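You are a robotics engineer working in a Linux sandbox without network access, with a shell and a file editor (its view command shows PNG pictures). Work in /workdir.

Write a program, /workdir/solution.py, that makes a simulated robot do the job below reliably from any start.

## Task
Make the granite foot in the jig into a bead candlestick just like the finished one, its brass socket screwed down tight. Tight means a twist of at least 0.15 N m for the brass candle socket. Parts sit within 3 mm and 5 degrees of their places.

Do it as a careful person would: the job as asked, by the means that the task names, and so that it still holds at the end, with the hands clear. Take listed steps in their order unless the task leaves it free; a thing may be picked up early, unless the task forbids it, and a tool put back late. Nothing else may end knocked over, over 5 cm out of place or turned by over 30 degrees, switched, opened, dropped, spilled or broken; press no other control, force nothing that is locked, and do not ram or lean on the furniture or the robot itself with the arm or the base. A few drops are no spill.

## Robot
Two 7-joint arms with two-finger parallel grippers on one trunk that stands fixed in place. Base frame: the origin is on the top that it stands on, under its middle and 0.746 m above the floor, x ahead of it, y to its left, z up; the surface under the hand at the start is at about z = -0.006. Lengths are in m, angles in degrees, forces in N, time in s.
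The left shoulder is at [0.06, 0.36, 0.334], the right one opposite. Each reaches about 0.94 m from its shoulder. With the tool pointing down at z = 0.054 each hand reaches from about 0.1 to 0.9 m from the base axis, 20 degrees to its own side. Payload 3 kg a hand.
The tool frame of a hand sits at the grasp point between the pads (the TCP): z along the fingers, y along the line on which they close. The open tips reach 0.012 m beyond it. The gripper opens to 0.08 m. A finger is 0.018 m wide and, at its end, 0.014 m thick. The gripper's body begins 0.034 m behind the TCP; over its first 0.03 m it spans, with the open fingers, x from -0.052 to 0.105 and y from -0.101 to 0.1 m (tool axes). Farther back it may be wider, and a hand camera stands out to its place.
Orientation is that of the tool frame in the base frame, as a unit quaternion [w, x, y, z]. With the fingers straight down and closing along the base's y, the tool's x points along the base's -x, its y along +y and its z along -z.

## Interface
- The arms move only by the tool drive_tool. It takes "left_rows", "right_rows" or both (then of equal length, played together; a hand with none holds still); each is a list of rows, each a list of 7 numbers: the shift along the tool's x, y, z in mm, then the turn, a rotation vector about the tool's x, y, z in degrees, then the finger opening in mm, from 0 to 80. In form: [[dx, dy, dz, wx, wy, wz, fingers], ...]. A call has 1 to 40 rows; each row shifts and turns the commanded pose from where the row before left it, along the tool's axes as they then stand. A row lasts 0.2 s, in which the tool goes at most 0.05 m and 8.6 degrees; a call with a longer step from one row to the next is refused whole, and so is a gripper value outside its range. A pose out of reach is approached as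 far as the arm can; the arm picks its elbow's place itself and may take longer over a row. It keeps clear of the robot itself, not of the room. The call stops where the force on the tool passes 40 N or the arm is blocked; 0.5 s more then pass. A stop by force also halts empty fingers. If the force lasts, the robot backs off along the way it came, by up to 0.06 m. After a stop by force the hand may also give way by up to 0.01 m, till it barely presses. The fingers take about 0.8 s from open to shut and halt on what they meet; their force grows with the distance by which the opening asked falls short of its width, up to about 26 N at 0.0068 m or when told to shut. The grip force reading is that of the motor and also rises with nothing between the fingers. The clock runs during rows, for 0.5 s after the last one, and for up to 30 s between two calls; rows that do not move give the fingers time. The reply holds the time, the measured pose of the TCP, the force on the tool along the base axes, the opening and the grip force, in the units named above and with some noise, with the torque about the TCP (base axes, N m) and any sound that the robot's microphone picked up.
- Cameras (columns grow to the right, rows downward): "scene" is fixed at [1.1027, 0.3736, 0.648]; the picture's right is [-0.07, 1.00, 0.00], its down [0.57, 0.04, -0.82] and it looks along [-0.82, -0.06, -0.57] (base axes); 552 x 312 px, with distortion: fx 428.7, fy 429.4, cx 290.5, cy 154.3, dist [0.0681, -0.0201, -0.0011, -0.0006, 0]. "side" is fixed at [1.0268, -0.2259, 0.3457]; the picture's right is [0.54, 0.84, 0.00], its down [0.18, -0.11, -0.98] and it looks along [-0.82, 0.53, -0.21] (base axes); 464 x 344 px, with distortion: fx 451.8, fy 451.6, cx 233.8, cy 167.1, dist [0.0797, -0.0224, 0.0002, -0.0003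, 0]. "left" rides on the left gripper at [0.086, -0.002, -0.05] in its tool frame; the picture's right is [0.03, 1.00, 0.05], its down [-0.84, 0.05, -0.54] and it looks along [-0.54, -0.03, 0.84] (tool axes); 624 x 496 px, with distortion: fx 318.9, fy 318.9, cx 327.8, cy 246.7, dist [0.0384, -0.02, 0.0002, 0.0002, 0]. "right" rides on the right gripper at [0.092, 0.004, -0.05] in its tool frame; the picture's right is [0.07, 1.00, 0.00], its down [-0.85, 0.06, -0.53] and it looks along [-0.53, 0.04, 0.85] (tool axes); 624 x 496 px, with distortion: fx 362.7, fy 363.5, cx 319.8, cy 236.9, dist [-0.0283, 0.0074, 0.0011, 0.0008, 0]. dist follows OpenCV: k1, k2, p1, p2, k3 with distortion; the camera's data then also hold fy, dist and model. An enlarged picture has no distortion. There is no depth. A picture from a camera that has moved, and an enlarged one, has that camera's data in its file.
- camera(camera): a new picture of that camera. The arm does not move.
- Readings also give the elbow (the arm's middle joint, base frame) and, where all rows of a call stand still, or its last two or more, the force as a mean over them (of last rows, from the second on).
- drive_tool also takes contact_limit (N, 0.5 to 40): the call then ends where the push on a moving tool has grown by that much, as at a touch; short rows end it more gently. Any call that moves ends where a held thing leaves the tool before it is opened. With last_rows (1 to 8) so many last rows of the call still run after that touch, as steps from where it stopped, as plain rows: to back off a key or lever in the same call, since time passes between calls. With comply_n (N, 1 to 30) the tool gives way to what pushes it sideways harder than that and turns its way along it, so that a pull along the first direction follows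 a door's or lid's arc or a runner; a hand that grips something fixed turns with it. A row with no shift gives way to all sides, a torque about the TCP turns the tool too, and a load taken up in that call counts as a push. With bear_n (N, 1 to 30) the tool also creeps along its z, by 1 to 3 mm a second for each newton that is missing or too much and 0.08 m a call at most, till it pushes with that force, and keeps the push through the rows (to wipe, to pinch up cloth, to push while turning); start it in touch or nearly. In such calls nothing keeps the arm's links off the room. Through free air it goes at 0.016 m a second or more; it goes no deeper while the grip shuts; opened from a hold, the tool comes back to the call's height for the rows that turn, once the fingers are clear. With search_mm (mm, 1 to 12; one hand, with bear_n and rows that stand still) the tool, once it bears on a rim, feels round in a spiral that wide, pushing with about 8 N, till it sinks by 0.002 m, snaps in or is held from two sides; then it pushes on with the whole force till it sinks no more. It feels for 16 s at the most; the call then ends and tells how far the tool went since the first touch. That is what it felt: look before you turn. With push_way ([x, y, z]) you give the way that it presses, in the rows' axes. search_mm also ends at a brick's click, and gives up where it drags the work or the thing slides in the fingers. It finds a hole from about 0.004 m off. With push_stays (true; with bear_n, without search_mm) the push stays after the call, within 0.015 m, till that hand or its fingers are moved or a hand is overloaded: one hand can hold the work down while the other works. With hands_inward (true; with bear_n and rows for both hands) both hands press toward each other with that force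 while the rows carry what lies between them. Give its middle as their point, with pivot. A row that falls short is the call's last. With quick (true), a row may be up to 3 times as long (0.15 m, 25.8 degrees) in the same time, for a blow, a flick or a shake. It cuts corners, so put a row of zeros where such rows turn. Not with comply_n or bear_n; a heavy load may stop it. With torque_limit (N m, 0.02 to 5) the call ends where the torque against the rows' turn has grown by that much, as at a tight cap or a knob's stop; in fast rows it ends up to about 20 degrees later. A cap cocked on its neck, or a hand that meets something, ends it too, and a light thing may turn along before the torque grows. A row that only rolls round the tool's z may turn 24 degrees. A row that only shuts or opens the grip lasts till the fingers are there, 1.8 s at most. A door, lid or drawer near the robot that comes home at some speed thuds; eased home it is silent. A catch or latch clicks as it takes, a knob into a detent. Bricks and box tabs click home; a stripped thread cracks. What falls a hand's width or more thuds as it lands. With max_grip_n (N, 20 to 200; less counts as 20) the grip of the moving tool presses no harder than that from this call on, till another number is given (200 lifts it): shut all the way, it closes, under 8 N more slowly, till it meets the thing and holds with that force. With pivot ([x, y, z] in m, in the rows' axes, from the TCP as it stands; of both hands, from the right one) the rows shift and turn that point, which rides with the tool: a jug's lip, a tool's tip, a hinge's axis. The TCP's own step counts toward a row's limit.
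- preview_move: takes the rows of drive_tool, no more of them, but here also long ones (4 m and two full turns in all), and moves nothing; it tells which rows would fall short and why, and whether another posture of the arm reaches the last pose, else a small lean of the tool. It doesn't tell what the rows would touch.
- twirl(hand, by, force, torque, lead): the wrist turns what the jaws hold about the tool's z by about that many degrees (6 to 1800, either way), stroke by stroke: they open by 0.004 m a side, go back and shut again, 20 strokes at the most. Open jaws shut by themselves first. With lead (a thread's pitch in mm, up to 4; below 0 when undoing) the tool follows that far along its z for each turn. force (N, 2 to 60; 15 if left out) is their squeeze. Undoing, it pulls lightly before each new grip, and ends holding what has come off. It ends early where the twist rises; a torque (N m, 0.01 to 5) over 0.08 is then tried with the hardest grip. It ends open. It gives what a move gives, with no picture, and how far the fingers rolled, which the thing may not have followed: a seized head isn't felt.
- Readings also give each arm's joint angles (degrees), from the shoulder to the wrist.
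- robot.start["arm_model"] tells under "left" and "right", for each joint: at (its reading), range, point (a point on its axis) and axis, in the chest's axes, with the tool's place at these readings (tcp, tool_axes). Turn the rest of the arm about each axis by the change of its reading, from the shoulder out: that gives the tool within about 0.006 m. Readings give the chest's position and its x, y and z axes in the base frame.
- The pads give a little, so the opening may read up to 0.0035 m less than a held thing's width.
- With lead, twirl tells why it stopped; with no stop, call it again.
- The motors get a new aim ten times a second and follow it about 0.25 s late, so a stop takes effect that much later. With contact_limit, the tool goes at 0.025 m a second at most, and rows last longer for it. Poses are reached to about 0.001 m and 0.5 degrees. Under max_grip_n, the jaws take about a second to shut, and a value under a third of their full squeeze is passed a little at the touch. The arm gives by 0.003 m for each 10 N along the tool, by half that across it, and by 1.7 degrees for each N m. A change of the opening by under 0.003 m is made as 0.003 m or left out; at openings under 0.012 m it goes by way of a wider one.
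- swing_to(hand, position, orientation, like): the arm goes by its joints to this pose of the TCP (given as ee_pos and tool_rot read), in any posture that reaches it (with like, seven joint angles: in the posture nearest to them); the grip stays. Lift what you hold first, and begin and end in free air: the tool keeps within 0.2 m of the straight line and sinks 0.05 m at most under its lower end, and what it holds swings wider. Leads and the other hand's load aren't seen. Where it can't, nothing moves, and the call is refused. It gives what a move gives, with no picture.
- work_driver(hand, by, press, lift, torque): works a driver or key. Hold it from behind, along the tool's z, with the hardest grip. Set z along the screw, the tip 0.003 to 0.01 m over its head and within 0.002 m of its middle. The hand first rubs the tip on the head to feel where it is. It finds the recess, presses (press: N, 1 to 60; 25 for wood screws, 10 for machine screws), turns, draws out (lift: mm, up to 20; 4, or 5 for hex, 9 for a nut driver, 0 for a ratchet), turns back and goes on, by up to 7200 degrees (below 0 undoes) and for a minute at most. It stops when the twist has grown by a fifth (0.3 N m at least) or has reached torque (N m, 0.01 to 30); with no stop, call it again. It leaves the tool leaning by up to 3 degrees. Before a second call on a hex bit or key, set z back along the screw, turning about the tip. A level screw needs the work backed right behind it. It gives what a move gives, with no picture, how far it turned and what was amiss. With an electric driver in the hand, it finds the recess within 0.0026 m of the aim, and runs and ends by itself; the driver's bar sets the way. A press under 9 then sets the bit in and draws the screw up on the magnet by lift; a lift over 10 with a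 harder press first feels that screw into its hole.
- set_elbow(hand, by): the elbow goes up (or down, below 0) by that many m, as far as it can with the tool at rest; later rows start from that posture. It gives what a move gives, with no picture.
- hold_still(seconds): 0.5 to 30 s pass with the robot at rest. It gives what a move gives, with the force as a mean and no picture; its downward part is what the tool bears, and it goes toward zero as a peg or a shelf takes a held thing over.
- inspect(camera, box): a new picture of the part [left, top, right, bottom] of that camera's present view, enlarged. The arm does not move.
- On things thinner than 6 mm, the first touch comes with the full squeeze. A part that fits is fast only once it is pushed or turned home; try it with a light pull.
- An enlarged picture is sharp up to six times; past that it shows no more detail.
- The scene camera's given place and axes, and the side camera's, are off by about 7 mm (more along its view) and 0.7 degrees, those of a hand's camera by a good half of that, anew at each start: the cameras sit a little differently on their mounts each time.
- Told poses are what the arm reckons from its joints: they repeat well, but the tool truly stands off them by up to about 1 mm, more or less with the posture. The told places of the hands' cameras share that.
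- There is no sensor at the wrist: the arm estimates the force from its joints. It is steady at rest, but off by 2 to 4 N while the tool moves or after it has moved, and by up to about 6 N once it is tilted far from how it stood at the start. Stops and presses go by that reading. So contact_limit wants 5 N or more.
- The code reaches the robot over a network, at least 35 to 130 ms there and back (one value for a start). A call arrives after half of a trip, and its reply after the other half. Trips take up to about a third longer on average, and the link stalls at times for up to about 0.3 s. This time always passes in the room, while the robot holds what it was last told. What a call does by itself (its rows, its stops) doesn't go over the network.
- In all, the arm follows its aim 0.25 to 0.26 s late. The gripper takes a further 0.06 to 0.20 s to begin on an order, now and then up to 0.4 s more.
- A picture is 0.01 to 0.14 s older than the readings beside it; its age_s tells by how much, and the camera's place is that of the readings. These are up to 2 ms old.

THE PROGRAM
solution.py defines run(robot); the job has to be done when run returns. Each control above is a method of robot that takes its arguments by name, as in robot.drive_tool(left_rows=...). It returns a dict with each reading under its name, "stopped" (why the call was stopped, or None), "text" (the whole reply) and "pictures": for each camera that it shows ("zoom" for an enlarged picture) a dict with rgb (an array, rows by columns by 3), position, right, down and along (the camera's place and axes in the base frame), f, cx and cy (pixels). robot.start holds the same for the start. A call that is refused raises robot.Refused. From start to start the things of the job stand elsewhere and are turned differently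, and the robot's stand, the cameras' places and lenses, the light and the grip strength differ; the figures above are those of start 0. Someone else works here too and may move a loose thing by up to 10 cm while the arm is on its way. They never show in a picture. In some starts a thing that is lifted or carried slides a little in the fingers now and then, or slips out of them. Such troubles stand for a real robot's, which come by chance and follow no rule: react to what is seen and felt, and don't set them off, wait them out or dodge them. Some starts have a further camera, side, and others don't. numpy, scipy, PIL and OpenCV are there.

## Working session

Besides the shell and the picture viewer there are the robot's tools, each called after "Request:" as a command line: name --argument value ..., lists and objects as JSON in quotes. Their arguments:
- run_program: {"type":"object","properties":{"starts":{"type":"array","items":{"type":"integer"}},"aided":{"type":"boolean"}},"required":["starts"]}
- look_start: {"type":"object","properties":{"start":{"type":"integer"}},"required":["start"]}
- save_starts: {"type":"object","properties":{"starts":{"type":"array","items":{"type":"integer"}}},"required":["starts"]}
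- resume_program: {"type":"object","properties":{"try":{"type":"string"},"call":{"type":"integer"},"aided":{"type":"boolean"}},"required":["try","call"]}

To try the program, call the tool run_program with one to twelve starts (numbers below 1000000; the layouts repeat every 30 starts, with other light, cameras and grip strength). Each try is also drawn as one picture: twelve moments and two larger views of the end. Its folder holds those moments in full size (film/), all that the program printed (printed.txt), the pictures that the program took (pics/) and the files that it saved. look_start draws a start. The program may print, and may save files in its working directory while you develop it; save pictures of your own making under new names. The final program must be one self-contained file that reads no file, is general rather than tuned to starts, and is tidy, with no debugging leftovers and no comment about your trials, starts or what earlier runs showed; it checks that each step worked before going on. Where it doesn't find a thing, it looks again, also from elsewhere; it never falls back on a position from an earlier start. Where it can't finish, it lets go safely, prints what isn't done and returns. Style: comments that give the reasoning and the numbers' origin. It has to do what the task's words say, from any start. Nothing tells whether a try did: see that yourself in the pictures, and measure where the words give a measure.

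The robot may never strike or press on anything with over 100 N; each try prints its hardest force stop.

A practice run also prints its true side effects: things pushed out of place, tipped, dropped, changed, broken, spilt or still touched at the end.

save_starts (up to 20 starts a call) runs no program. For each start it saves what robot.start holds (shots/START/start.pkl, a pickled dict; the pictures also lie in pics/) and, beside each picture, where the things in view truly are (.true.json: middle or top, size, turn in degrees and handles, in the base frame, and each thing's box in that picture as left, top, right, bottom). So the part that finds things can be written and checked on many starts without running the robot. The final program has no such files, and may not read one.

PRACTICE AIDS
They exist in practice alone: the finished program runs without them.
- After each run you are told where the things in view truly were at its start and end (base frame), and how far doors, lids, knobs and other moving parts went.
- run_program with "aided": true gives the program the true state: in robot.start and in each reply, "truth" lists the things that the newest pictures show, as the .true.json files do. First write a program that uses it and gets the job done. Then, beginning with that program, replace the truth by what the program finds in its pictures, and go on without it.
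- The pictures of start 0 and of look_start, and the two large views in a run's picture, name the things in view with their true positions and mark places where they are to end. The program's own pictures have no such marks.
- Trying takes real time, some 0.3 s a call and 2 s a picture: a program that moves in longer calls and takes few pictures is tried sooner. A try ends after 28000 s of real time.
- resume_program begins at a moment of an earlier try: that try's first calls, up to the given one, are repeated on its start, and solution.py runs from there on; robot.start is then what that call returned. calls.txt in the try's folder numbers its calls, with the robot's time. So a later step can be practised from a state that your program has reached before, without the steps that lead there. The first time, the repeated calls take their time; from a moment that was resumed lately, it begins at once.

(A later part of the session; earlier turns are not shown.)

```bash
cd /workdir && cat src/00_head.py src/10_arm.py
```

```text
"""Build a bead candlestick like the finished sample and screw its socket down."""

import contextlib
import heapq
import itertools
from dataclasses import dataclass, replace
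from functools import cache, partial

import cv2
import numpy as np
from scipy import ndimage
from scipy.optimize import least_squares
from scipy.spatial import Delaunay
from scipy.spatial.transform import Rotation

MM = 0.001
UP = np.array([0.0, 0.0, 1.0])
HANDS = ("left", "right")


class Setback(Exception):
    """A step did not work; the message says what was seen or felt."""


class Missing(Setback):
    """A part was looked for everywhere in vain."""


class GivenUp(Exception):
    """A step has failed too often to be tried again."""


class Slipped(Exception):
    """The part in the hand has left the fingers."""


def unit(v):
    v = np.asarray(v, float)
    return v / (np.linalg.norm(v, axis=-1, keepdims=True) + 1e-12)


def apart(a, b):
    """Distance seen from above."""
    return np.linalg.norm(np.asarray(a)[..., :2] - np.asarray(b)[..., :2], axis=-1)


def at_height(point, z):
    return np.array([point[0], point[1], z], float)


def heading(yaw):
    return np.array([np.cos(np.radians(yaw)), np.sin(np.radians(yaw)), 0.0])


def turn(axis, degrees):
    """Rotation matrix about an axis."""
    return Rotation.from_rotvec(unit(axis) * np.radians(degrees)).as_matrix()


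def angle_between(a, b):
    return np.degrees(np.arccos(np.clip(unit(a) @ unit(b), -1, 1)))


def frame_about(axis):
    """Some right-handed frame whose third column is the axis."""
    axis = unit(axis)
    first = unit(np.cross([0, 1, 0] if abs(axis[2]) > 0.7 else UP, axis))
    return np.column_stack([first, np.cross(axis, first), axis])


def grid_points(*ranges):
    return np.stack(np.meshgrid(*ranges, indexing="ij"), -1).reshape(-1, len(ranges))


def tool_rotation(yaw, tilt):
    """Fingers down, turned by yaw about the vertical, then tilted about their
    closing line. A positive tilt lifts the camera; at 33 degrees it looks straight down."""
    return turn(UP, yaw) @ np.diag([-1.0, 1.0, -1.0]) @ turn([0, 1, 0], tilt)


# ---------------------------------------------------------------------------
# The arms: kinematics, clearance and free ways
# ---------------------------------------------------------------------------
# The robot's own moves ignore the room, so the program works out postures and ways itself.

SHOULDER = {"left": np.array([0.06, 0.36, 0.334]), "right": np.array([0.06, -0.36, 0.334])}
# The axes in arm_model are those of a Franka Panda. These are its modified Denavit-Hartenberg
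# rows (a, d, alpha), ending at the TCP, and the way from readings to its angles.
LINKS = [(0, 0, 0), (0, 0, -90), (0, 0.316, 90), (0.0825, 0, 90),
         (-0.0825, 0.384, -90), (0, 0, 90), (0.088, 0.207, 90)]
JOINT_SIGN = {"left": np.array([-1, 1, -1, -1, -1, -1, -1]), "right": np.array([1, 1, 1, -1, 1, -1, 1])}
JOINT_ZERO = np.array([0, 0, 0, 0, 0, 180, 180])
JOINT_LOW = np.array([-164, -99, -164, 6, -164, -33, -209])
JOINT_HIGH = np.array([164, 99, 164, 174, 164, 179, 119])


def link_frames(hand, joints):
    """The seven links' 4 x 4 frames for each posture; the last is the tool's."""
    angles = np.radians(np.atleast_2d(joints) * JOINT_SIGN[hand] + JOINT_ZERO)
    frame, frames = np.eye(4), []
    frame[:3, 3] = SHOULDER[hand]
    for (a, d, alpha), angle in zip(LINKS, angles.T):
        ca, sa, c, s = np.cos(np.radians(alpha)), np.sin(np.radians(alpha)), np.cos(angle), np.sin(angle)
        step = np.tile([[0, 0, 0, a], [0, 0, -sa, -sa * d], [0, 0, ca, ca * d], [0, 0, 0, 1]], (len(c), 1, 1))
        step[:, :3, 0] = np.column_stack([c, s * ca, s * sa])
        step[:, :3, 1] = np.column_stack([-s, c * ca, c * sa])
        frame = frame @ step
        frames.append(frame)
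    return np.stack(frames, 1)


def joint_room(joints):
    """Degrees left to the nearest end of a joint's range."""
    return np.minimum(joints - JOINT_LOW, JOINT_HIGH - joints).min(-1)


def postures_for(hand, position, rotation):
    """The postures that reach a pose, in closed form, for every third degree of the last joint."""
    q7 = np.radians(np.arange(JOINT_LOW[6], JOINT_HIGH[6], 3.0) * JOINT_SIGN[hand][6] + 180)[:, None]
    x6 = rotation[:, 0] * np.cos(q7) - rotation[:, 1] * np.sin(q7)
    y6 = -rotation[:, 2]
    wrist = position + 0.207 * y6 - 0.088 * x6 - SHOULDER[hand]
    upper, fore = np.hypot(0.316, 0.0825), np.hypot(0.384, 0.0825)

    def dot(a, b):
        return (a * b).sum(1, keepdims=True)

    found = []
    with np.errstate(invalid="ignore"):
        # The distance from shoulder to wrist sets the elbow's angle ...
        q4 = (np.arccos((upper ** 2 + fore ** 2 - dot(wrist, wrist)) / (2 * upper * fore))
              + np.arctan2(0.316, 0.0825) + np.arctan2(0.384, 0.0825) - 2 * np.pi)
        across = 0.0825 * np.cos(q4) + 0.316 * np.sin(q4) - 0.0825
        along = 0.316 * np.cos(q4) - 0.0825 * np.sin(q4) + 0.384
        a, b = dot(wrist, x6), dot(wrist, y6)
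        # ... and the forearm and the shoulder each have two ways to fit that triangle.
        for bend, flip in itertools.product((1, -1), repeat=2):
            q6 = (np.arctan2(a, b) + bend * np.arccos(along / np.hypot(a, b)) + 0.5) % (2 * np.pi) - 0.5
            z5, x5 = x6 * np.sin(q6) + y6 * np.cos(q6), x6 * np.cos(q6) - y6 * np.sin(q6)
            x4 = (wrist - along * z5) / across
            q5 = np.arctan2(-dot(x5, np.cross(x4, z5)), dot(x5, x4))
            x3, z3 = x4 * np.cos(q4) - z5 * np.sin(q4), x4 * np.sin(q4) + z5 * np.cos(q4)
            q1, q2 = np.arctan2(flip * z3[:, 1:2], flip * z3[:, :1]), flip * np.arccos(z3[:, 2:])
            z2 = np.hstack([-np.sin(q1), np.cos(q1), 0 * q1])
            q3 = np.arctan2(dot(x3, z2), dot(x3, np.cross(z2, z3)))
            found.append(np.hstack([q1, q2, q3, q4, q5, q6, q7]))
        joints = (np.degrees(np.concatenate(found)) - JOINT_ZERO) * JOINT_SIGN[hand]
        return joints[joint_room(joints) > 3]


def jacobians(frames):
    """Tool motion per joint motion; a radian counts like a quarter of a metre."""
    axes, origins = frames[..., :3, 2], frames[..., :3, 3]
    return np.concatenate([np.cross(axes, origins[:, -1:] - origins), 0.25 * axes], 2).transpose(0, 2, 1)


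def follow(hand, joints, poses):
    """Postures (start, pose, joint) when rows lead each start through the poses, and which starts
    get through. Rows move the joints as little as they can, so the same is done here."""
    joints, track = np.atleast_2d(joints), []
    through = np.ones(len(joints), bool)
    for position, rotation in poses:
        before = joints
        for _ in range(3):
            frames = link_frames(hand, joints)
            twist = Rotation.from_matrix(rotation @ frames[:, 6, :3, :3].transpose(0, 2, 1)).as_rotvec()
            miss = np.hstack([position - frames[:, 6, :3, 3], 0.25 * twist])[..., None]
            slopes = jacobians(frames)
            back = slopes.transpose(0, 2, 1)
            change = back @ np.linalg.solve(slopes @ back + 1e-5 * np.eye(6), miss)
            joints = joints + JOINT_SIGN[hand] * np.degrees(change[..., 0])
        through &= (np.abs(miss).max((1, 2)) < MM) & (np.abs(joints - before).max(1) < 30) & (joint_room(joints) > 2)
        track.append(joints)
    return np.stack(track, 1), through


def ball_row(first, last, radius, count):
    return [(*point, radius) for point in np.linspace(first, last, count)]


# Balls (x, y, z, radius) that wrap links 1 to 6 in their own frames. The left arm mirrors the right.
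LINK_BALLS = {"right": [np.array(balls) for balls in (
    [(0, -0.075, 0, 0.06), (0, -0.03, 0, 0.06), (0, -0.03, -0.07, 0.06)],
    [(0, 0, 0.075, 0.06), (0, -0.06, 0.035, 0.06), (0, -0.12, 0, 0.06), (0, -0.17, 0, 0.06)],
    [(0, 0, -0.1, 0.06), (0.02, 0.01, -0.05, 0.055), (0.08, 0.06, 0, 0.055), (0.08, 0.02, 0, 0.055)],
    [(0, 0, 0.06, 0.055), (0, 0, 0.02, 0.055), (-0.06, 0.05, 0.01, 0.055), (-0.08, 0.095, 0, 0.06)],
    [(0, 0, -0.22, 0.06), (0, 0.05, -0.18, 0.05), *ball_row((0, 0.08, -0.14), (0, 0.095, -0.05), 0.033, 4),
     (0, 0.07, 0, 0.06)],
    [(0, 0, 0.025, 0.056), (0.04, 0.01, 0.02, 0.054), (0.085, -0.01, 0, 0.052), (0.085, 0.04, 0, 0.054)])]}
LINK_BALLS["left"] = [balls * ([1, 1, -1, 1] if i % 2 else [1, -1, 1, 1])
                      for i, balls in enumerate(LINK_BALLS["right"])]


def hand_balls(opening):
    """Balls that wrap the hand in the tool frame. The edges that come nearest the work get small ones."""
    balls = ball_row((0, 0, -0.115), (0, 0, -0.15), 0.05, 2)                        # flange
    balls += ball_row((0, -0.062, -0.122), (0, 0.062, -0.122), 0.03, 2)             # its buttons
    balls += ball_row((0.03, 0, -0.1), (0.08, 0, -0.083), 0.007, 7) + [(0.1, 0, -0.071, 0.024)]     # camera
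    balls += [(-0.036, 0, -0.065, 0.018)]                                           # box on the other side
    for z in (-0.05, -0.08):
        balls += ball_row((-0.048, -0.016, z), (-0.048, 0.016, z), 0.006, 4)
        balls += ball_row((0, -0.083, z - 0.004), (0, 0.083, z - 0.004), 0.021, 9)  # body
    for side in (-1, 1):
        balls += ball_row((side * 0.0135, -0.096, -0.0395), (side * 0.0135, 0.096, -0.0395), 0.006, 17)
        y = side * opening / 2
        balls += ball_row((0, y + side * 0.007, -0.002), (0, y + side * 0.016, -0.028), 0.0105, 4)
        balls += ball_row((-0.003, y + side * 0.007, 0.005), (0.003, y + side * 0.007, 0.005), 0.008, 2)
    return np.array(balls)


def carried(frames, balls):
    """Balls given in a moving frame, placed for each of its poses."""
    centres = balls[:, :3] @ frames[:, :3, :3].transpose(0, 2, 1) + frames[:, None, :3, 3]
    return np.dstack([centres, np.broadcast_to(balls[:, 3], centres.shape[:2])])


def pose_frames(poses):
    frames = np.tile(np.eye(4), (len(poses), 1, 1))
    frames[:, :3, 3], frames[:, :3, :3] = zip(*poses)
    return frames


@dataclass
class Block:
    """An upright obstacle: a rectangle grown by a radius, between two heights."""
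    middle: np.ndarray
    top: float
    radius: float = 0.0
    half: tuple = (0.0, 0.0)
    yaw: float = 0.0
    bottom: float = -1.0

    def corners(self):
        ways = np.array([heading(yaw) for yaw in range(15, 360, 30)])
        ring = (np.sign(ways) * [*self.half, 0] + ways * self.radius) @ turn(UP, self.yaw).T
        return np.vstack([ring + at_height(self.middle, z) for z in (max(self.bottom, -0.005), self.top)])

    def gap(self, balls):
        plan = np.abs((balls[..., :2] - self.middle[:2]) @ turn(UP, self.yaw)[:2, :2]) - self.half
        side = np.linalg.norm(np.maximum(plan, 0), axis=-1) + np.minimum(plan.max(-1), 0) - self.radius
        above = np.maximum(balls[..., 2] - self.top, self.bottom - balls[..., 2])
        outside = np.hypot(np.maximum(side, 0), np.maximum(above, 0))
        return outside + np.minimum(np.maximum(side, above), 0) - balls[..., 3]


# The trunk, measured in pictures: the mast's drum and bracket, each arm's pedestal and column ...
TRUNK_BLOCKS = [Block(np.zeros(3), 0.045, 0.056), Block(np.zeros(3), 0.09, 0.04),
                Block(np.array([-0.017, 0, 0]), 0.122, 0.028, (0.066, 0), bottom=0.075)]
for _shoulder in SHOULDER.values():
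    TRUNK_BLOCKS += [Block(_shoulder - [0.04, 0, 0], 0.05, 0.075, (0.04, 0.015)),
                     Block(_shoulder - [0.025, 0, 0], 0.11, 0.062, (0.025, 0)), Block(_shoulder, 0.3, 0.058)]
# ... and the mast's pole, which leans back, with the head on top.
TRUNK_BALLS = np.array(ball_row((-0.003, 0, 0.12), (-0.11, 0, 0.73), 0.023, 28) + [(-0.1, 0, 0.88, 0.17)])
BASE_PLATES = [Block(shoulder - [0.032, 0, 0], 0.004, half=(0.13, 0.105)) for shoulder in SHOULDER.values()]
OWN_GAP = 0.012         # swings that come nearer than about this to the robot itself may be refused
ELBOW_DOUBT = 0.012     # a swing ends some degrees from the posture asked for, so links get extra room


def ball_gap(balls, others):
    """Least gap between two sets of balls, per pose."""
    a, b = balls[..., :3], others[..., :3]
    squares = (a * a).sum(-1)[..., None] + (b * b).sum(-1)[..., None, :] - 2 * a @ np.swapaxes(b, -1, -2)
    return (np.sqrt(np.abs(squares)) - balls[..., 3:] - others[..., None, :, 3]).min((-1, -2))


@dataclass
class Surroundings:
    """What one arm has to keep clear of."""
    hand: str
    tool: np.ndarray        # balls round the hand and what it holds
    blocks: list            # things on the table
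    balls: np.ndarray       # the mast's pole, the other arm and unknown things
    table: float
    patches: list           # middle and radius of the places where the arm may come low
    slack: float = 0.0      # by which the hand is taken to be slimmer than its balls

    UNSEEN_HEIGHT = 0.31    # beyond them stand things as tall as a leaflet stand
    LOOSE_HEIGHT = 0.042    # loose things may be anywhere, so swings pass over all of them

    def _gap(self, balls, doubt=0.0, own_gap=OWN_GAP):
        inside = [radius - apart(balls, middle) for middle, radius in self.patches]
        gaps = np.max([balls[..., 2] - self.UNSEEN_HEIGHT, *inside], 0) - balls[..., 3]
        for blocks, extra in ((self.blocks, doubt), (TRUNK_BLOCKS, own_gap)):
            for block in blocks:
                near = balls[..., 2] - balls[..., 3] < block.top + 0.06
                if near.any():
                    gaps[near] = np.minimum(gaps[near], block.gap(balls[near]) - extra)
        return np.minimum(np.minimum(gaps.min(1), ball_gap(balls, self.balls) - own_gap), 0.045)

    def hand_gap(self, poses, own_gap=MM):
        """Clearance of the hand alone. The table is left out: the fingers work just over it."""
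        return self._gap(carried(pose_frames(poses), self.tool), own_gap=own_gap).min() + self.slack

    def link_gap(self, joints):
        """Clearance of the links, and of hand and wrist from their own shoulder."""
        frames = link_frames(self.hand, joints)
        links = [carried(frames[:, i], balls) for i, balls in enumerate(LINK_BALLS[self.hand])]
        hand = carried(frames[:, 6], self.tool[self.tool[:, 3] > 0.01])
        moving = np.hstack(links[2:])
        own = np.minimum(ball_gap(np.hstack([links[4][:, 2:], links[5], hand]), np.hstack(links[:2])) - OWN_GAP,
                         ball_gap(hand[:, 4:], links[4][:, :4]) + 0.01)
        return np.min([self._gap(moving, ELBOW_DOUBT), own,
                       (moving[..., 2] - moving[..., 3]).min(1) - self.table - self.LOOSE_HEIGHT], 0)

    def gap(self, joints):
        """Clearance of the whole arm on its way."""
        hand = carried(link_frames(self.hand, joints)[:, 6], self.tool)
        lowest = (hand[..., 2] - hand[..., 3]).min(1)
        return np.min([self.link_gap(joints), self._gap(hand), lowest - self.table - self.LOOSE_HEIGHT], 0)


JOINT_WEIGHT = np.array([1, 1, 1, 1, 0.7, 0.7, 0.4])   # roughly how far each joint throws the hand
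ALIKE = 20              # postures nearer than this are much the same
DRAWN_IN = (-72, 0, 150, 0, 102)    # joints 2 to 6 with the hand 0.17 m from the shoulder's axis
TRAVEL_GAP = 0.025


def joint_distance(a, b):
    return np.linalg.norm((a - b) * JOINT_WEIGHT, axis=-1)


def ordinary_postures(rng, count):
    """Random ones with the elbow up and the fingers about down. Swings to odd postures often go astray."""
    joints = rng.uniform([-150, -60, -25, 70, -40, -40, -180], [150, 30, 25, 160, 40, 40, 90], (count, 7))
    joints[:, 5] += 170 - joints[:, 1] - joints[:, 3]
    return joints[joint_room(joints) > 12]


def find_way(room, start, goal, shunned, rng):
    """Postures joined by free straight lines in joint space (RRT-Connect, then shortcuts)."""
    ends = np.array([start, goal])
    end_gaps = room.gap(ends)

    def free_part(first, last):
        line = np.linspace(first, last, int(joint_distance(first, last) / 3) + 2)
        # Near an end that is tight itself, the way only has to be about as clear as that end.
        away = joint_distance(line[:, None], ends)
        needed = np.minimum((end_gaps - 2 * MM + 0.4 * MM * np.maximum(away - 10, 0)).min(1), TRAVEL_GAP)
        for posture in shunned:
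            needed[joint_distance(line, posture) < min(ALIKE, 0.7 * joint_distance(ends, posture).min())] = np.inf
        for at in range(1, len(line), 24):
            blocked = np.flatnonzero(room.gap(line[at:at + 24]) < needed[at:at + 24])
            if len(blocked):
                return line[max(at + blocked[0] - 2, 0)], False
        return last, True

    def grow(tree, target):
        branch = min(tree, key=lambda way: joint_distance(way[-1], target))
        reached, arrived = free_part(branch[-1], target)
        tree.append(branch + [reached])
        return reached, arrived

    trees = [[[start]], [[goal]]]
    joined = grow(trees[0], goal)[1]
    for attempt in range(300):
        if joined:
            break
        side = attempt % 2
        targets, node = ordinary_postures(rng, 24), trees[side][rng.integers(len(trees[side]))][-1]
        if attempt % 5 == 1:        # some joints change, from a posture that is already reached
            targets = node + (targets - node) * rng.random(targets.shape) * (rng.random(targets.shape) < 0.6)
        elif attempt % 5 == 2:      # the arm is drawn in, as it has to be to pass the mast
            targets[:, :6] = [node[0], *DRAWN_IN]
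        elif attempt % 5 > 2:       # a short step on from the clearest posture so far leads out of a tight corner
            nodes = np.array([way[-1] for way in trees[side]])
            node = nodes[(room.gap(nodes) + 0.01 * rng.random(len(nodes))).argmax()]
            targets = np.clip(node + rng.normal(0, 8 / JOINT_WEIGHT, (48, 7)), JOINT_LOW + 5, JOINT_HIGH - 5)
        reached, _ = grow(trees[side], targets[room.gap(targets).argmax()])
        joined = grow(trees[1 - side], reached)[1]
    if not joined:
        raise Setback(f"there is no free way for the {room.hand} arm")
    way = trees[0][-1] + trees[1][-1][-2::-1]
    for _ in range(3):
        points = [point for a, b in zip(way, way[1:]) for point in np.linspace(a, b, 3, endpoint=False)] + way[-1:]
        way = [points.pop()]
        while points:
            index = next((i for i in range(len(points) - 1) if free_part(way[-1], points[i])[1]), len(points) - 1)
            way.append(points[index])
            del points[index:]
    return way[::-1]


def short_legs(hand, way):
    """The ends of a way's legs, halved where they bow or dip much: there swing_to would pick a way of its own."""
    for first, last in zip(way, way[1:]):
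        path = link_frames(hand, np.linspace(first, last, 9))[:, 6, :3, 3]
        if (np.abs(last - first).max() > 100 or path[:, 2].min() < path[[0, -1], 2].min() - 0.02
                or np.linalg.norm(path - np.linspace(path[0], path[-1], 9), axis=1).max() > 0.1):
            yield from short_legs(hand, [first, (first + last) / 2, last])
        else:
            yield last
```

```bash
cd /workdir && cat src/60_job.py
```

```text
# ---------------------------------------------------------------------------
# The job
# ---------------------------------------------------------------------------

PAD_MIDDLE = np.array([0.001, 0, 0.0045])   # in the tool frame; a part held here stays in the camera's view
GRIP_SHARE = {"blue": 0.7, "pan": 0.9, "socket": 0.7}   # height of the widest place, if not half way
TILT_RANGE = (-28, 52)  # beyond it, the camera or the hand's body would touch the table
GRIP_TILTS = (48, 40, 24, 12, 0, -12, -24)      # from about 35 on, the rod passes beside the hand's body
SQUARED = 0.2           # sine of the angle up to which the pads surely square a part that lies askew
FINGER_ROOM = 0.012     # opening beyond a part's width
HOVER = 0.065           # over a grip: clear of all loose things, with the part in the camera's view
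TOPPLES = 84            # leant this far, a bead or the socket falls on its side, and the pan (from 77 on) right over
SOCKET_SINKS = 4 * MM   # over the rod's tip, before its thread bites
STEPS = 24              # at most, for one part; with no setback it takes two or three
OFFERS = 5              # to the rod at most, in one grip
PITCH = 0.8             # mm, an M5 thread
TIGHT = (0.25, 0.18)    # N m, wanted and least: over the 0.15 asked by more than the reading's error
CLUTCH_N = (23, 32)     # usual and hardest; the pads slip on the socket at about 0.013 N m for each N of grip


def width_of(held):
    return held.reach([0, 1, 0]) + held.reach([0, -1, 0])


def on_rim(body):
    """A pan that lies upside down slopes all over. Only flat tips, right on the table, can get hold of its rim."""
    return body.name == "pan" and body.axis[2] < 0


def depth_below(rotation, balls):
    """How far balls given in the tool frame reach below the TCP."""
    return (balls[:, 3] - balls[:, :3] @ rotation[2]).max()


def as_gripped(body, position, rotation):
    """A part in the tool frame once the pads have centred it and, if they can, squared it.
    A bead that is the same both ways has its top at whichever end is handier."""
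    held = body.within(position, rotation)
    axis = held.axis if abs(held.axis[1]) > SQUARED else unit(held.axis * [1, 0, 1])
    flip = held.name in SAME_BOTH_WAYS and axis @ [0.2, 0, -1] < 0
    return replace(held, middle=held.middle * [1, 0, 1], axis=-axis if flip else axis)


def tool_with(held):
    """Balls round the hand as it lets go of this part."""
    return hand_balls(width_of(held) + FINGER_ROOM)


def rotation_for(axis, goal, yaw):
    """The tool rotation with this yaw that turns an axis in its frame to goal."""
    tilt = np.degrees(np.arctan2(axis[0], -axis[2]) + np.arctan2(goal @ heading(yaw), goal[2]))
    rotation = tool_rotation(yaw, tilt)
    return Rotation.align_vectors(goal, rotation @ axis)[0].as_matrix() @ rotation


class Builder:
    def __init__(self, robot):
        self.rig = Rig(robot)
        self.bench = Bench(self.rig)
        self.held = None        # the part in the hand, in its tool frame
        self.gripped_with = None    # the tool's rotation when it was picked up
        self.stops = 0          # how often it has stopped on the rod's tip
        self.way_up = {}        # -1 for a bead that the sample has upside down

    @property
    def hand(self):
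        return self.bench.hand

    def note_setback(self, setback):
        """The next try is to come from elsewhere, if that is not much worse."""
        print(f"Setback: {setback}.")
        self.rig.unlucky = np.vstack([self.rig.unlucky, self.rig.last_goal])

    def persist(self, step, *arguments):
        """Try a step up to five times."""
        for _ in range(4):
            try:
                return step(*arguments)
            except Setback as setback:
                self.note_setback(setback)
        return step(*arguments)

    def release(self):
        self.held = None
        self.rig.fingers(self.hand, self.rig.width(self.hand) + FINGER_ROOM)

    # Picking up

    def grip_option(self, body, room, yaw, tilt, slant, higher):
        """The way down to a part with this turn of the hand, or None if the pads would not hold it.
        A way that slants gets under the mast's bracket, and a higher grip over the jig's plate."""
        rotation = tool_rotation(yaw, tilt)
        askew = min(abs(body.axis @ rotation[:, 1]), 1)
        widest = body.at(0.5 if askew > SQUARED else GRIP_SHARE.get(body.name, 0.5))
        position = widest - rotation @ PAD_MIDDLE
        tips = np.abs(rotation[2]) @ [0.009, 0, 0.012]
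        level = self.bench.level_at(body.middle)
        position[2] = max(position[2], level + tips + 1.5 * MM) + higher
        if position[2] - tips < max(widest[2] - 2.5 * MM, level + 2 * MM) and not (tilt and on_rim(body)):
            held = as_gripped(body, position, rotation)
            return Option(replace(room, tool=np.vstack([tool_with(held), [*PAD_MIDDLE, 0.01]])),
                          line(position + HOVER * (UP + slant * heading(yaw)), position, rotation),
                          1.5 * abs(slant) + 500 * higher + 5 * askew * np.sqrt(1 - askew ** 2), held)

    def tipping_options(self, body, room):
        """Ways to grip a part that stands on its head, to lean it over just above the table, and to get clear."""
        room = replace(room, table=room.table - 0.03)   # the wrist has to come lower than in a swing
        for yaw, (tilt, way) in itertools.product(range(0, 360, 15), [(0, 1), *zip(TILT_RANGE, (1, -1))]):
            if option := self.grip_option(body, room, yaw, tilt, 0, 0):
                position, rotation = option.poses[-1]
                held, poses = body.within(position, rotation), []
                for angle in np.linspace(0, TOPPLES, 9):
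                    rotation = tool_rotation(yaw, tilt + way * angle)
                    depths = depth_below(rotation, room.tool), held.moved(0, rotation).reach(-UP)
                    poses.append((at_height(position, self.bench.level_at(position) + max(depths) + 3 * MM), rotation))
                poses.append((poses[-1][0] + HOVER * UP, rotation))
                yield replace(option, then=poses, cost=100 * (max(depths) - depths[1]), detail=False)

    def clear_grips(self, body, room):
        """The grips that leave the hand clear, each with its clearance. In a crowd their range is narrow,
        so more are tried round the roomiest square ones and the roomiest askew ones."""
        lie = np.degrees(np.arctan2(body.axis[1], body.axis[0]))
        grips = grid_points(lie + np.arange(0, 360, 15), GRIP_TILTS, (0, -0.8, 0.8), (0, 4 * MM))
        square, askew = [], []
        for spread in (1, 0.7, 0.5, 0.3):
            for grip in grips:
                if option := self.grip_option(body, room, *grip):
                    tried = askew if option.detail.axis[1] else square
                    tried.append((option.room.hand_gap(option.poses), grip, option))
            roomiest = [heapq.nlargest(30, tried, key=lambda entry: entry[0]) for tried in (square, askew)]
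            grips = np.array([grip for _, grip, _ in itertools.chain(*roomiest)] * 5).reshape(-1, 4)
            grips = np.clip(grips + spread * self.rig.rng.normal(0, [8, 8, 0.4, 2 * MM], grips.shape),
                            [-np.inf, TILT_RANGE[0], -1.2, 0], [np.inf, TILT_RANGE[1], 1.2, 8 * MM])
            grips[:, 1] = np.round(grips[:, 1] / 4) * 4
        return [(gap, option) for gap, _, option in square + askew if gap > 0]

    def grip_options(self, body, clutter, slack=0.0):
        """Ways to grip a lying or standing part. Each is priced with the way onto the rod that it allows;
        one that allows none only serves to fetch the part to a better place."""
        for hand in HANDS:
            room, onward = replace(self.bench.room(hand, without=body.name, clutter=clutter), slack=slack), {}
            if self.upside_down(body):
                yield from self.tipping_options(body, room)
            for gap, option in self.clear_grips(body, room):
                held = option.detail
                key = round(np.degrees(np.arctan2(*held.axis[::2])) / 4), held.axis[1]
                if key not in onward:
                    ways = [] if held.axis[1] else self.rod_options(hand, held, 30)
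                    onward[key] = next(self.rig.workable(ways, afresh=True), None)
                direct = onward[key] is not None
                cost = option.cost + (onward[key].cost if direct else 12) + 2 * max(1.5 * slack - gap, 0) / MM
                yield replace(option, cost=cost, detail=not direct)

    def pick(self, name):
        """Take a part from the table, or else tip it over. Returns whether it first has to go to a better place."""
        rig, bench = self.rig, self.bench
        body = bench.find(name)
        for _ in range(3):
            try:
                option = bench.go(self.grip_options(body, bench.clutter), f"grip the {name} part")
            except Setback:
                # What looked like clutter may be mere shade, the part may lie far out, and the hand
                # is some mm slimmer than the balls round it. It goes down slowly, so a touch will tell.
                bench.patches.append((body.middle, 0.2))
                option = bench.go(self.grip_options(body, NO_BALLS, 4 * MM), f"grip the {name} part")
            held = as_gripped(body, *option.poses[-1])
            rig.fingers(self.hand, width_of(held) + FINGER_ROOM)
            planned, (body, found) = body, bench.confirm(self.hand, body)
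            if found < SEEN:
                raise Setback(f"the {name} part is no longer where it was seen")
            bench.note(body)
            if apart(body.middle, planned.middle) < 5 * MM and abs(body.axis @ planned.axis) > 0.99:
                break
        else:
            raise Setback(f"the {name} part does not keep still")
        off = at_height(body.middle - planned.middle, 0)
        (hover, _), (position, rotation) = option.poses[0], option.poses[-1]
        rig.move(self.hand, hover + off, rotation)
        if rig.feel(self.hand, position + off, rotation) > 3 * MM:
            raise Setback(f"the hand touched something on its way down to the {name} part")
        if on_rim(body):    # the arm's give over 1.5 mm keeps the tips on the table with 5 N
            rig.feel(self.hand, position + off - 6 * MM * UP, rotation, speed=0.005)
            rig.move(self.hand, rig.pose(self.hand)[0] - 1.5 * MM * UP, rotation, speed=0.005)
        rig.fingers(self.hand, 0)
        shut = rig.width(self.hand)
        narrowest = min(2 * held.radius, held.height) if held.axis[1] else width_of(held)   # askew, it may turn
        if not narrowest - 5 * MM < shut < width_of(held) + 2 * MM:     # the pads give by up to 3.5 mm
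            rig.fingers(self.hand, width_of(held) + FINGER_ROOM)
            raise Setback(f"the fingers shut to {shut / MM:.0f} mm, which is not the {name} part's width")
        self.held, self.gripped_with, self.stops = as_gripped(body, *rig.pose(self.hand)), rotation, 0
        if option.then:
            bench.way_out = [option.then[-1][0]]
            rig.move(self.hand, *option.then[-2], via=option.then[:-2])
            self.release()
        bench.leave()
        return option.detail

    def look_at_held(self):
        """Parts may slide and tip between the pads, so the camera is asked how the part sits now."""
        pose = self.rig.pose(self.hand)
        body = self.held.moved(*pose)
        view = self.rig.close_up(self.hand, body.middle, max(body.radius, body.height / 2) + 0.016)
        seen, found = locate_held(view, body, body.at(GRIP_SHARE.get(body.name, 0.5)), pose[1][:, 1])
        if found < SEEN or colour_match([view], seen) < RIGHT_COLOUR / 2:
            raise Setback(f"the {body.name} part is not seen clearly in the hand")
        self.held = seen.within(*pose)

    # Putting down

    def free_spots(self):
        """The best free places to pick a part up from again, each with the share of plain grips that are easy there.
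        Only places between things that have been seen on the table are surely on it."""
        bench = self.bench
        blocks = bench.blocks(self.held.name) + TRUNK_BLOCKS + BASE_PLATES
        things = np.array([block.middle for block in blocks] + bench.ever_taken)
        spots = at_height(bench.middle, bench.table) + shifts_within(0.03, 0.36)
        spots = np.vstack([spots[Delaunay(things[:, :2]).find_simplex(spots[:, :2]) >= 0], bench.ever_taken])
        balls = np.column_stack([spots, np.zeros(len(spots))])
        gaps = np.min([block.gap(balls) - 0.4 * min(block.top, 0.2) for block in blocks]
                      + [apart(spots, ball) - 0.03 for ball in bench.wide_clutter], 0)
        rooms = [bench.room(hand, tool_with(self.held), self.held.name) for hand in HANDS]
        grips, rated = grid_points(range(0, 360, 30), (0, 40)), []
        for gap, spot in well_apart(zip(gaps, spots), 0.06)[:16]:
            if gap >= min(gaps.max(), 0.04):
                options = [Option(room, line(spot + 0.08 * UP, spot + 0.02 * UP, tool_rotation(*grip)), detail=index)
                           for room in rooms for index, grip in enumerate(grips)]
                easy = itertools.takewhile(lambda option: option.cost < 3, self.rig.workable(options, afresh=True))
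                rated.append((len({option.detail for option in easy}) / len(grips), spot))
        return well_apart(rated, 0.06)[:5]

    def put_down(self):
        """Set the part on a free place, the same way up as it was picked up."""
        rig, bench = self.rig, self.bench
        with contextlib.suppress(Setback):      # failing that, the table is found by touch
            self.look_at_held()
        held, lay, yaws = self.held, bench.loose[self.held.name], range(0, 360, 30)
        room = bench.room(self.hand, tool_with(held), held.name, bench.wide_clutter)
        if abs(lay.axis[2]) > 0.95:
            rotations = [rotation_for(held.axis, lay.axis, yaw) for yaw in yaws]
        else:
            rotations = [turn(UP, yaw) @ self.gripped_with for yaw in yaws]
        options = []
        for (ease, spot), rotation in itertools.product(self.free_spots(), rotations):
            turned = held.moved(0, rotation)
            position = spot - at_height(turned.middle, -turned.reach(-UP))
            # If the part has slid, the hand may be first at the table; then it lets go just over it.
            short = max(depth_below(rotation, room.tool) - turned.reach(-UP), 0)
            if short < 0.02:
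                poses = line(position + (short + HOVER) * UP, position + short * UP, rotation)
                options.append(Option(room, poses, 10 * (1 - ease) + 200 * short))
        position, rotation = bench.go(options, f"put the {held.name} part down").poses[-1]
        if rig.feel(self.hand, position - MM * UP, rotation) > 0.012:
            raise Setback(f"something is in the way where the {held.name} part was to be put down")
        bench.loose[held.name] = held.moved(*rig.pose(self.hand))
        self.release()
        bench.leave()

    # Threading

    def seated(self, name):
        """A part as it will sit on the rod; the socket as it sits before it is screwed down."""
        bench = self.bench
        body = Body(name, SHAPES[name], None, self.way_up.get(name, 1) * UP, bench.scale)
        bottom = bench.post.at(0)[2] + COLLAR.height * bench.scale + sum(below.height for below in bench.stack)
        if name == "socket":
            bottom = bench.post.at(1)[2] - SOCKET_SINKS
        body.middle = at_height(bench.post.middle, bottom + body.height / 2)
        return body

    def onto_tip(self, held, yaw):
        """The tool pose that stands the held part upright with its bore's mouth on the rod's tip."""
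        axis = self.way_up.get(held.name, 1) * held.axis
        rotation = rotation_for(axis, UP, yaw)
        return self.bench.post.at(1) - rotation @ (held.middle - axis * held.height / 2), rotation

    def way_down(self, held, pose):
        """How far the part can be lowered from the tip: to its seat, or till the rod nears the hand."""
        tip = self.bench.post.at(1)
        balls = carried(pose_frames([pose]), tool_with(held))[0]
        over = balls[apart(balls, tip) < balls[:, 3] + THREAD.radius + 2.5 * MM]
        seat = self.seated(held.name)
        return min([tip[2] - seat.middle[2] + seat.height / 2, *(over[:, 2] - over[:, 3] - tip[2] - 4 * MM)])

    def rod_options(self, hand, held, yaw_step=15):
        """Ways onto the rod: two poses from which the camera sees its tip past the part, then over it and down."""
        bench = self.bench
        room = bench.room(hand, tool_with(held), held.name)
        room.blocks = [block for block in room.blocks if block.radius != THREAD.radius]     # way_down minds the rod
        tip, seat, options = bench.post.at(1), self.seated(held.name), []
        for yaw in range(0, 360, yaw_step):
            position, rotation = self.onto_tip(held, yaw)
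            depth = self.way_down(held, (position, rotation))
            tilt = np.degrees(np.arctan2(rotation[2, 0], -rotation[2, 2]))
            # Lines of sight 8 to 34 degrees off the fingers' direction are in the picture and pass the part.
            # Within 60 degrees of the vertical they also pass the pan's rim.
            sight = np.clip(tilt, 8, 34)
            if abs(tilt - sight) <= 60:
                ahead = self.rig.mounted[hand].eye + turn([0, 1, 0], -sight) @ [0, 0, 0.15]
                looks = [tip - rotation @ (ahead + [0, side * 0.025, 0]) for side in (-1, 1)]
                over = position + 0.02 * UP
                poses = [(place, rotation) for place in (*looks, at_height(looks[1], max(looks[1][2], over[2])))]
                fall = tip[2] - depth - (seat.middle[2] - seat.height / 2)
                options.append(Option(room, poses + line(over, position - depth * UP, rotation),
                                      70 * fall + abs(tilt - 25) / 60, yaw))
        return options

    def put_on_rod(self):
        rig, bench, hand, name = self.rig, self.bench, self.hand, self.held.name
        option = bench.go(self.rod_options(hand, self.held), f"put the {name} part on the rod")
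        # The foot has play in its jig and the arm's error changes with its posture,
        # so the tip is sighted anew by the hand that is about to use it.
        thread = Body("thread", TIP, bench.post.at(1 - TIP.height / POST.height / 2), UP, bench.scale)
        views = [rig.close_up(hand, thread.middle, 0.012)]
        rig.move(hand, *option.poses[1])
        views.append(rig.close_up(hand, thread.middle, 0.012))
        shifts = shifts_within(0.4 * MM, 4 * MM, 1.6 * MM)
        thread, found = locate(views, [thread], 0.4 * MM, shifts, 8, shift=(3, 3, 1), grow=0.02)
        if found < SEEN:
            raise Setback("the rod's tip is not seen clearly")
        off = thread.at(1) - bench.post.at(1)

        self.look_at_held()
        position, rotation = self.onto_tip(self.held, option.detail)
        if angle_between(rotation[:, 2], option.poses[0][1][:, 2]) > 8:
            raise Setback(f"the {name} part has tipped in the fingers")
        depth = self.way_down(self.held, (position, rotation))
        # One picture tells a part's distance less well than its direction. So after
        # a stop on the bore's rim, the next aims lie a little nearer and a little further.
        position += off + (0, -1.5, 1.5)[self.stops % 3] * MM * heading(option.detail)
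        rig.move(hand, *option.poses[2])
        rig.move(hand, position + 0.015 * UP, rotation)
        bench.way_out.insert(0, at_height(position, thread.middle[2] + 0.07))   # over a socket on the rod
        rig.move(hand, position + 0.004 * UP, rotation, speed=0.02)
        if name == "socket":    # it sinks too little to tell a miss by, and would topple unless it is right home
            rig.feel_for_hole(hand)
        else:
            rig.feel(hand, position - (depth + MM) * UP, rotation)
        sunk = position[2] - rig.pose(hand)[0][2]
        # A stop that comes again and again is more likely an error in the part's height than a miss.
        if sunk < min(depth - (2.7 + 0.7 * self.stops) * MM, 6 * MM):
            self.stops += 1
            raise Setback(f"the {name} part stopped {sunk / MM:.1f} mm past the rod's tip")
        self.release()
        bench.leave()
        rig.move(hand, at_height(option.poses[1][0], rig.pose(hand)[0][2]), rotation)

    def on_seat(self, name, hand=None):
        """The part as this hand sees it on its seat, or as it is seen from two sides; else None.
        A bead more or less under it would make 20 mm."""
        seat = self.seated(name)
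        hands = [hand] if hand else self.bench.from_two_sides(seat.middle, 0.24)
        views = [self.rig.close_up(hand, seat.middle, seat.radius + 0.018) for hand in hands]
        body, found = locate(views, [seat], MM, shifts_within(MM, 2 * MM, 5 * MM), lean=2, grow=0.01)
        # From one side the bead below can pass for this one in all but colour; from two, the outline is enough.
        right = found > SEEN and colour_match(views, body) > RIGHT_COLOUR or found > SURE and len(views) > 1
        return body if right and np.linalg.norm(body.middle - seat.middle) < 7 * MM else None

    def add(self, name):
        """Get one part onto the rod, going on from wherever a setback leaves it."""
        bench = self.bench
        offers = 0      # how often it has been taken to the rod since it last lay on the table
        searches = 0    # how often the whole table has been searched for it in vain
        for _ in itertools.takewhile(lambda _: searches < 2, range(STEPS)):
            try:
                bench.leave()
                if self.held is None:
                    if (offers or searches) and self.on_seat(name):
                        break
                    offers = OFFERS if self.pick(name) else 0
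                elif offers == OFFERS:      # this grip will not do
                    self.put_down()
                    offers = 0
                else:
                    offers += 1
                    self.put_on_rod()
                    if self.on_seat(name, self.hand):
                        break
            except Slipped:
                print(f"The {name} part slipped out of the fingers.")
                self.held = None
                self.rig.fingers(self.hand, 0.04)
            except Setback as setback:
                self.note_setback(setback)
                searches += isinstance(setback, Missing)
        else:
            raise GivenUp(f"the {name} part could not be put on")
        bench.loose.pop(name, None)
        bench.stack.append(self.seated(name))
        self.rig.unlucky = self.rig.unlucky[:0]

    def upside_down(self, body):
        return body.name not in SAME_BOTH_WAYS and self.way_up.get(body.name, 1) * body.axis[2] < -0.95

    # Screwing down

    def screw_options(self, grip, opening):
        """Ways to swing the hand round the rod's axis, in strokes as long as the room allows.
        Close to a shoulder the hand cannot stand upright, so there it has to lean."""
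        for hand in HANDS:
            room = self.bench.room(hand, hand_balls(opening))
            for yaw, tilt, stroke in itertools.product(range(0, 360, 15), range(-60, 61, 15), (150, 105, 75, 45)):
                poses = line(grip + 0.05 * UP, grip, tool_rotation(yaw, tilt))
                poses += [(grip, tool_rotation(yaw - turned, tilt)) for turned in range(15, stroke + 1, 15)]
                yield Option(room, poses, 300 / stroke + abs(tilt) / 20, stroke)

    def roll_socket(self, grip, rotation, stroke, overdue):
        """One stroke of an upright hand. Its wrist alone turns, and stops at the twist asked for."""
        torque = float(np.interp(overdue, (0, 1), TIGHT))
        stopped = self.rig.call("twirl", hand=self.hand, by=stroke, torque=torque, lead=PITCH)
        self.rig.roll_to(self.hand, grip, rotation)
        return "torque asked" in (stopped or "")

    def swing_socket(self, grip, rotation, stroke, overdue):
        """One stroke of a leaning hand. The whole arm moves, and its friction swamps the torque reading.
        So the pads serve as a slipping clutch, and the twist is what the reading loses when they open."""
        rig, hand = self.rig, self.hand
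        opening = rig.opening[hand]
        rig.fingers(hand, 0, float(np.interp(overdue, (0, 1), CLUTCH_N)))
        try:
            rig.move(hand, grip, turn(UP, -stroke) @ rotation)
            twist = rig.twist(hand)
        finally:
            rig.fingers(hand, opening)
        twist -= rig.twist(hand)
        rig.move(hand, grip, rotation)
        return twist > min(TIGHT)

    def screw_down(self):
        rig, bench = self.rig, self.bench
        pan, socket = bench.stack[-2:]
        lowest = pan.at(0)[2] + PAN_FLOOR * bench.scale
        opening, grip = 2 * socket.radius + FINGER_ROOM, socket.at(1) - 8 * MM * UP
        option = bench.go(self.screw_options(grip, opening), "screw the socket down")
        hand, stroke, rotation = self.hand, option.detail, option.poses[0][1]
        rig.fingers(hand, opening, NO_LIMIT)
        views = [rig.close_up(hand, socket.middle, 0.03)]
        seen, found = locate(views, [socket], MM, shifts_within(MM, 4 * MM), shift=(3, 3, 0.5), lean=3, grow=0.005)
        if found < SEEN:
            raise Setback("the socket is not seen on the rod")
        grip = at_height(seen.at(0.1), grip[2])     # a socket that leans is set upright by the grip
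        rig.move(hand, grip + 0.03 * UP, rotation)
        if rig.feel(hand, grip, rotation) > 3 * MM:
            raise Setback("the fingers touched the socket on their way down")
        turn_socket = self.roll_socket if rotation[2, 2] < -0.999 else self.swing_socket
        turns, tight = 0, []
        while sum(tight[-3:]) < 2:      # one reading may mislead, so the twist has to be felt twice
            # The 4 to 6 mm of free thread take under 8 turns. Beyond that the pads must be slipping.
            overdue = (turns - 8) / 3
            if overdue > 1.5:
                raise Setback("the socket turns without getting tight")
            sunk = min(stroke / 360 * PITCH * MM, socket.at(0)[2] - lowest)
            socket.middle, grip, turns = socket.middle - sunk * UP, grip - sunk * UP, turns + stroke / 360
            tight.append(turn_socket(grip, rotation, stroke, overdue))
        bench.leave()

    def fix_socket(self):
        """Till its thread bites, the socket sits loose on the rod; after a setback it may have to be put on anew."""
        stack = self.bench.stack
        if stack[-1].name != "socket":
            self.add("socket")
        seen = self.on_seat("socket")
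        if not seen:
            stack.pop()
            raise Setback("the socket is no longer seen on the rod")
        stack[-1].middle[2] = seen.middle[2]
        self.screw_down()

    def check_whole(self, beads):
        """Read the new candlestick the way the sample was read, and see that the socket is down on the pan."""
        bench = self.bench
        pan, socket = bench.stack[-2:]
        crown = Body("crown", CROWN, pan.at(0) + CROWN.height * bench.scale / 2 * UP, UP, bench.scale)
        if [bead.name for bead in bench.read_candlestick(crown, bench.plate().top)] != [bead.name for bead in beads]:
            raise Setback("the beads do not look like the sample's")
        socket = replace(socket, middle=crown.at(1) - socket.height / 2 * UP)
        views = [self.rig.close_up(hand, crown.middle, 0.04) for hand in bench.from_two_sides(crown.middle, 0.24)]
        seen, found = locate(views, [socket], MM, shifts_within(MM, 2 * MM, 6 * MM), lean=3, grow=0.02)
        if found < SEEN or np.linalg.norm(seen.middle - socket.middle) > 3 * MM or angle_between(seen.axis, UP) > 5:
            raise Setback("the socket is not seen down on the pan")

    def finish(self):
        """Let go safely and take both hands clear."""
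        with contextlib.suppress(Setback, Slipped):
            self.bench.leave()
            if self.held:
                self.persist(self.put_down)
        for step in (self.bench.leave, *(partial(self.bench.rest, hand) for hand in HANDS)):
            with contextlib.suppress(Setback, Slipped):
                self.persist(step)


def run(robot):
    builder = Builder(robot)
    bench, persist = builder.bench, builder.persist
    undone = ["beads", "pan", "socket and its tightening", "final check"]
    try:
        bench.find_candlesticks(persist(bench.check_cameras))
        persist(bench.measure_foot)
        beads = persist(bench.read_candlestick, bench.sample, bench.table)
        builder.way_up = {bead.name: bead.axis[2] for bead in beads}
        undone[:1] = [bead.name for bead in beads]
        for name in undone[:-2]:
            builder.add(name)
            undone.pop(0)
        persist(builder.fix_socket)
        undone.pop(0)
        persist(builder.check_whole, beads)
        print("The candlestick is built and its socket is tight.")
    except Exception as trouble:    # whatever it is, the hands still have to get clear
        print(f"Stopped because {trouble}. Not done: {', '.join(undone)}.")
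    builder.finish()
```

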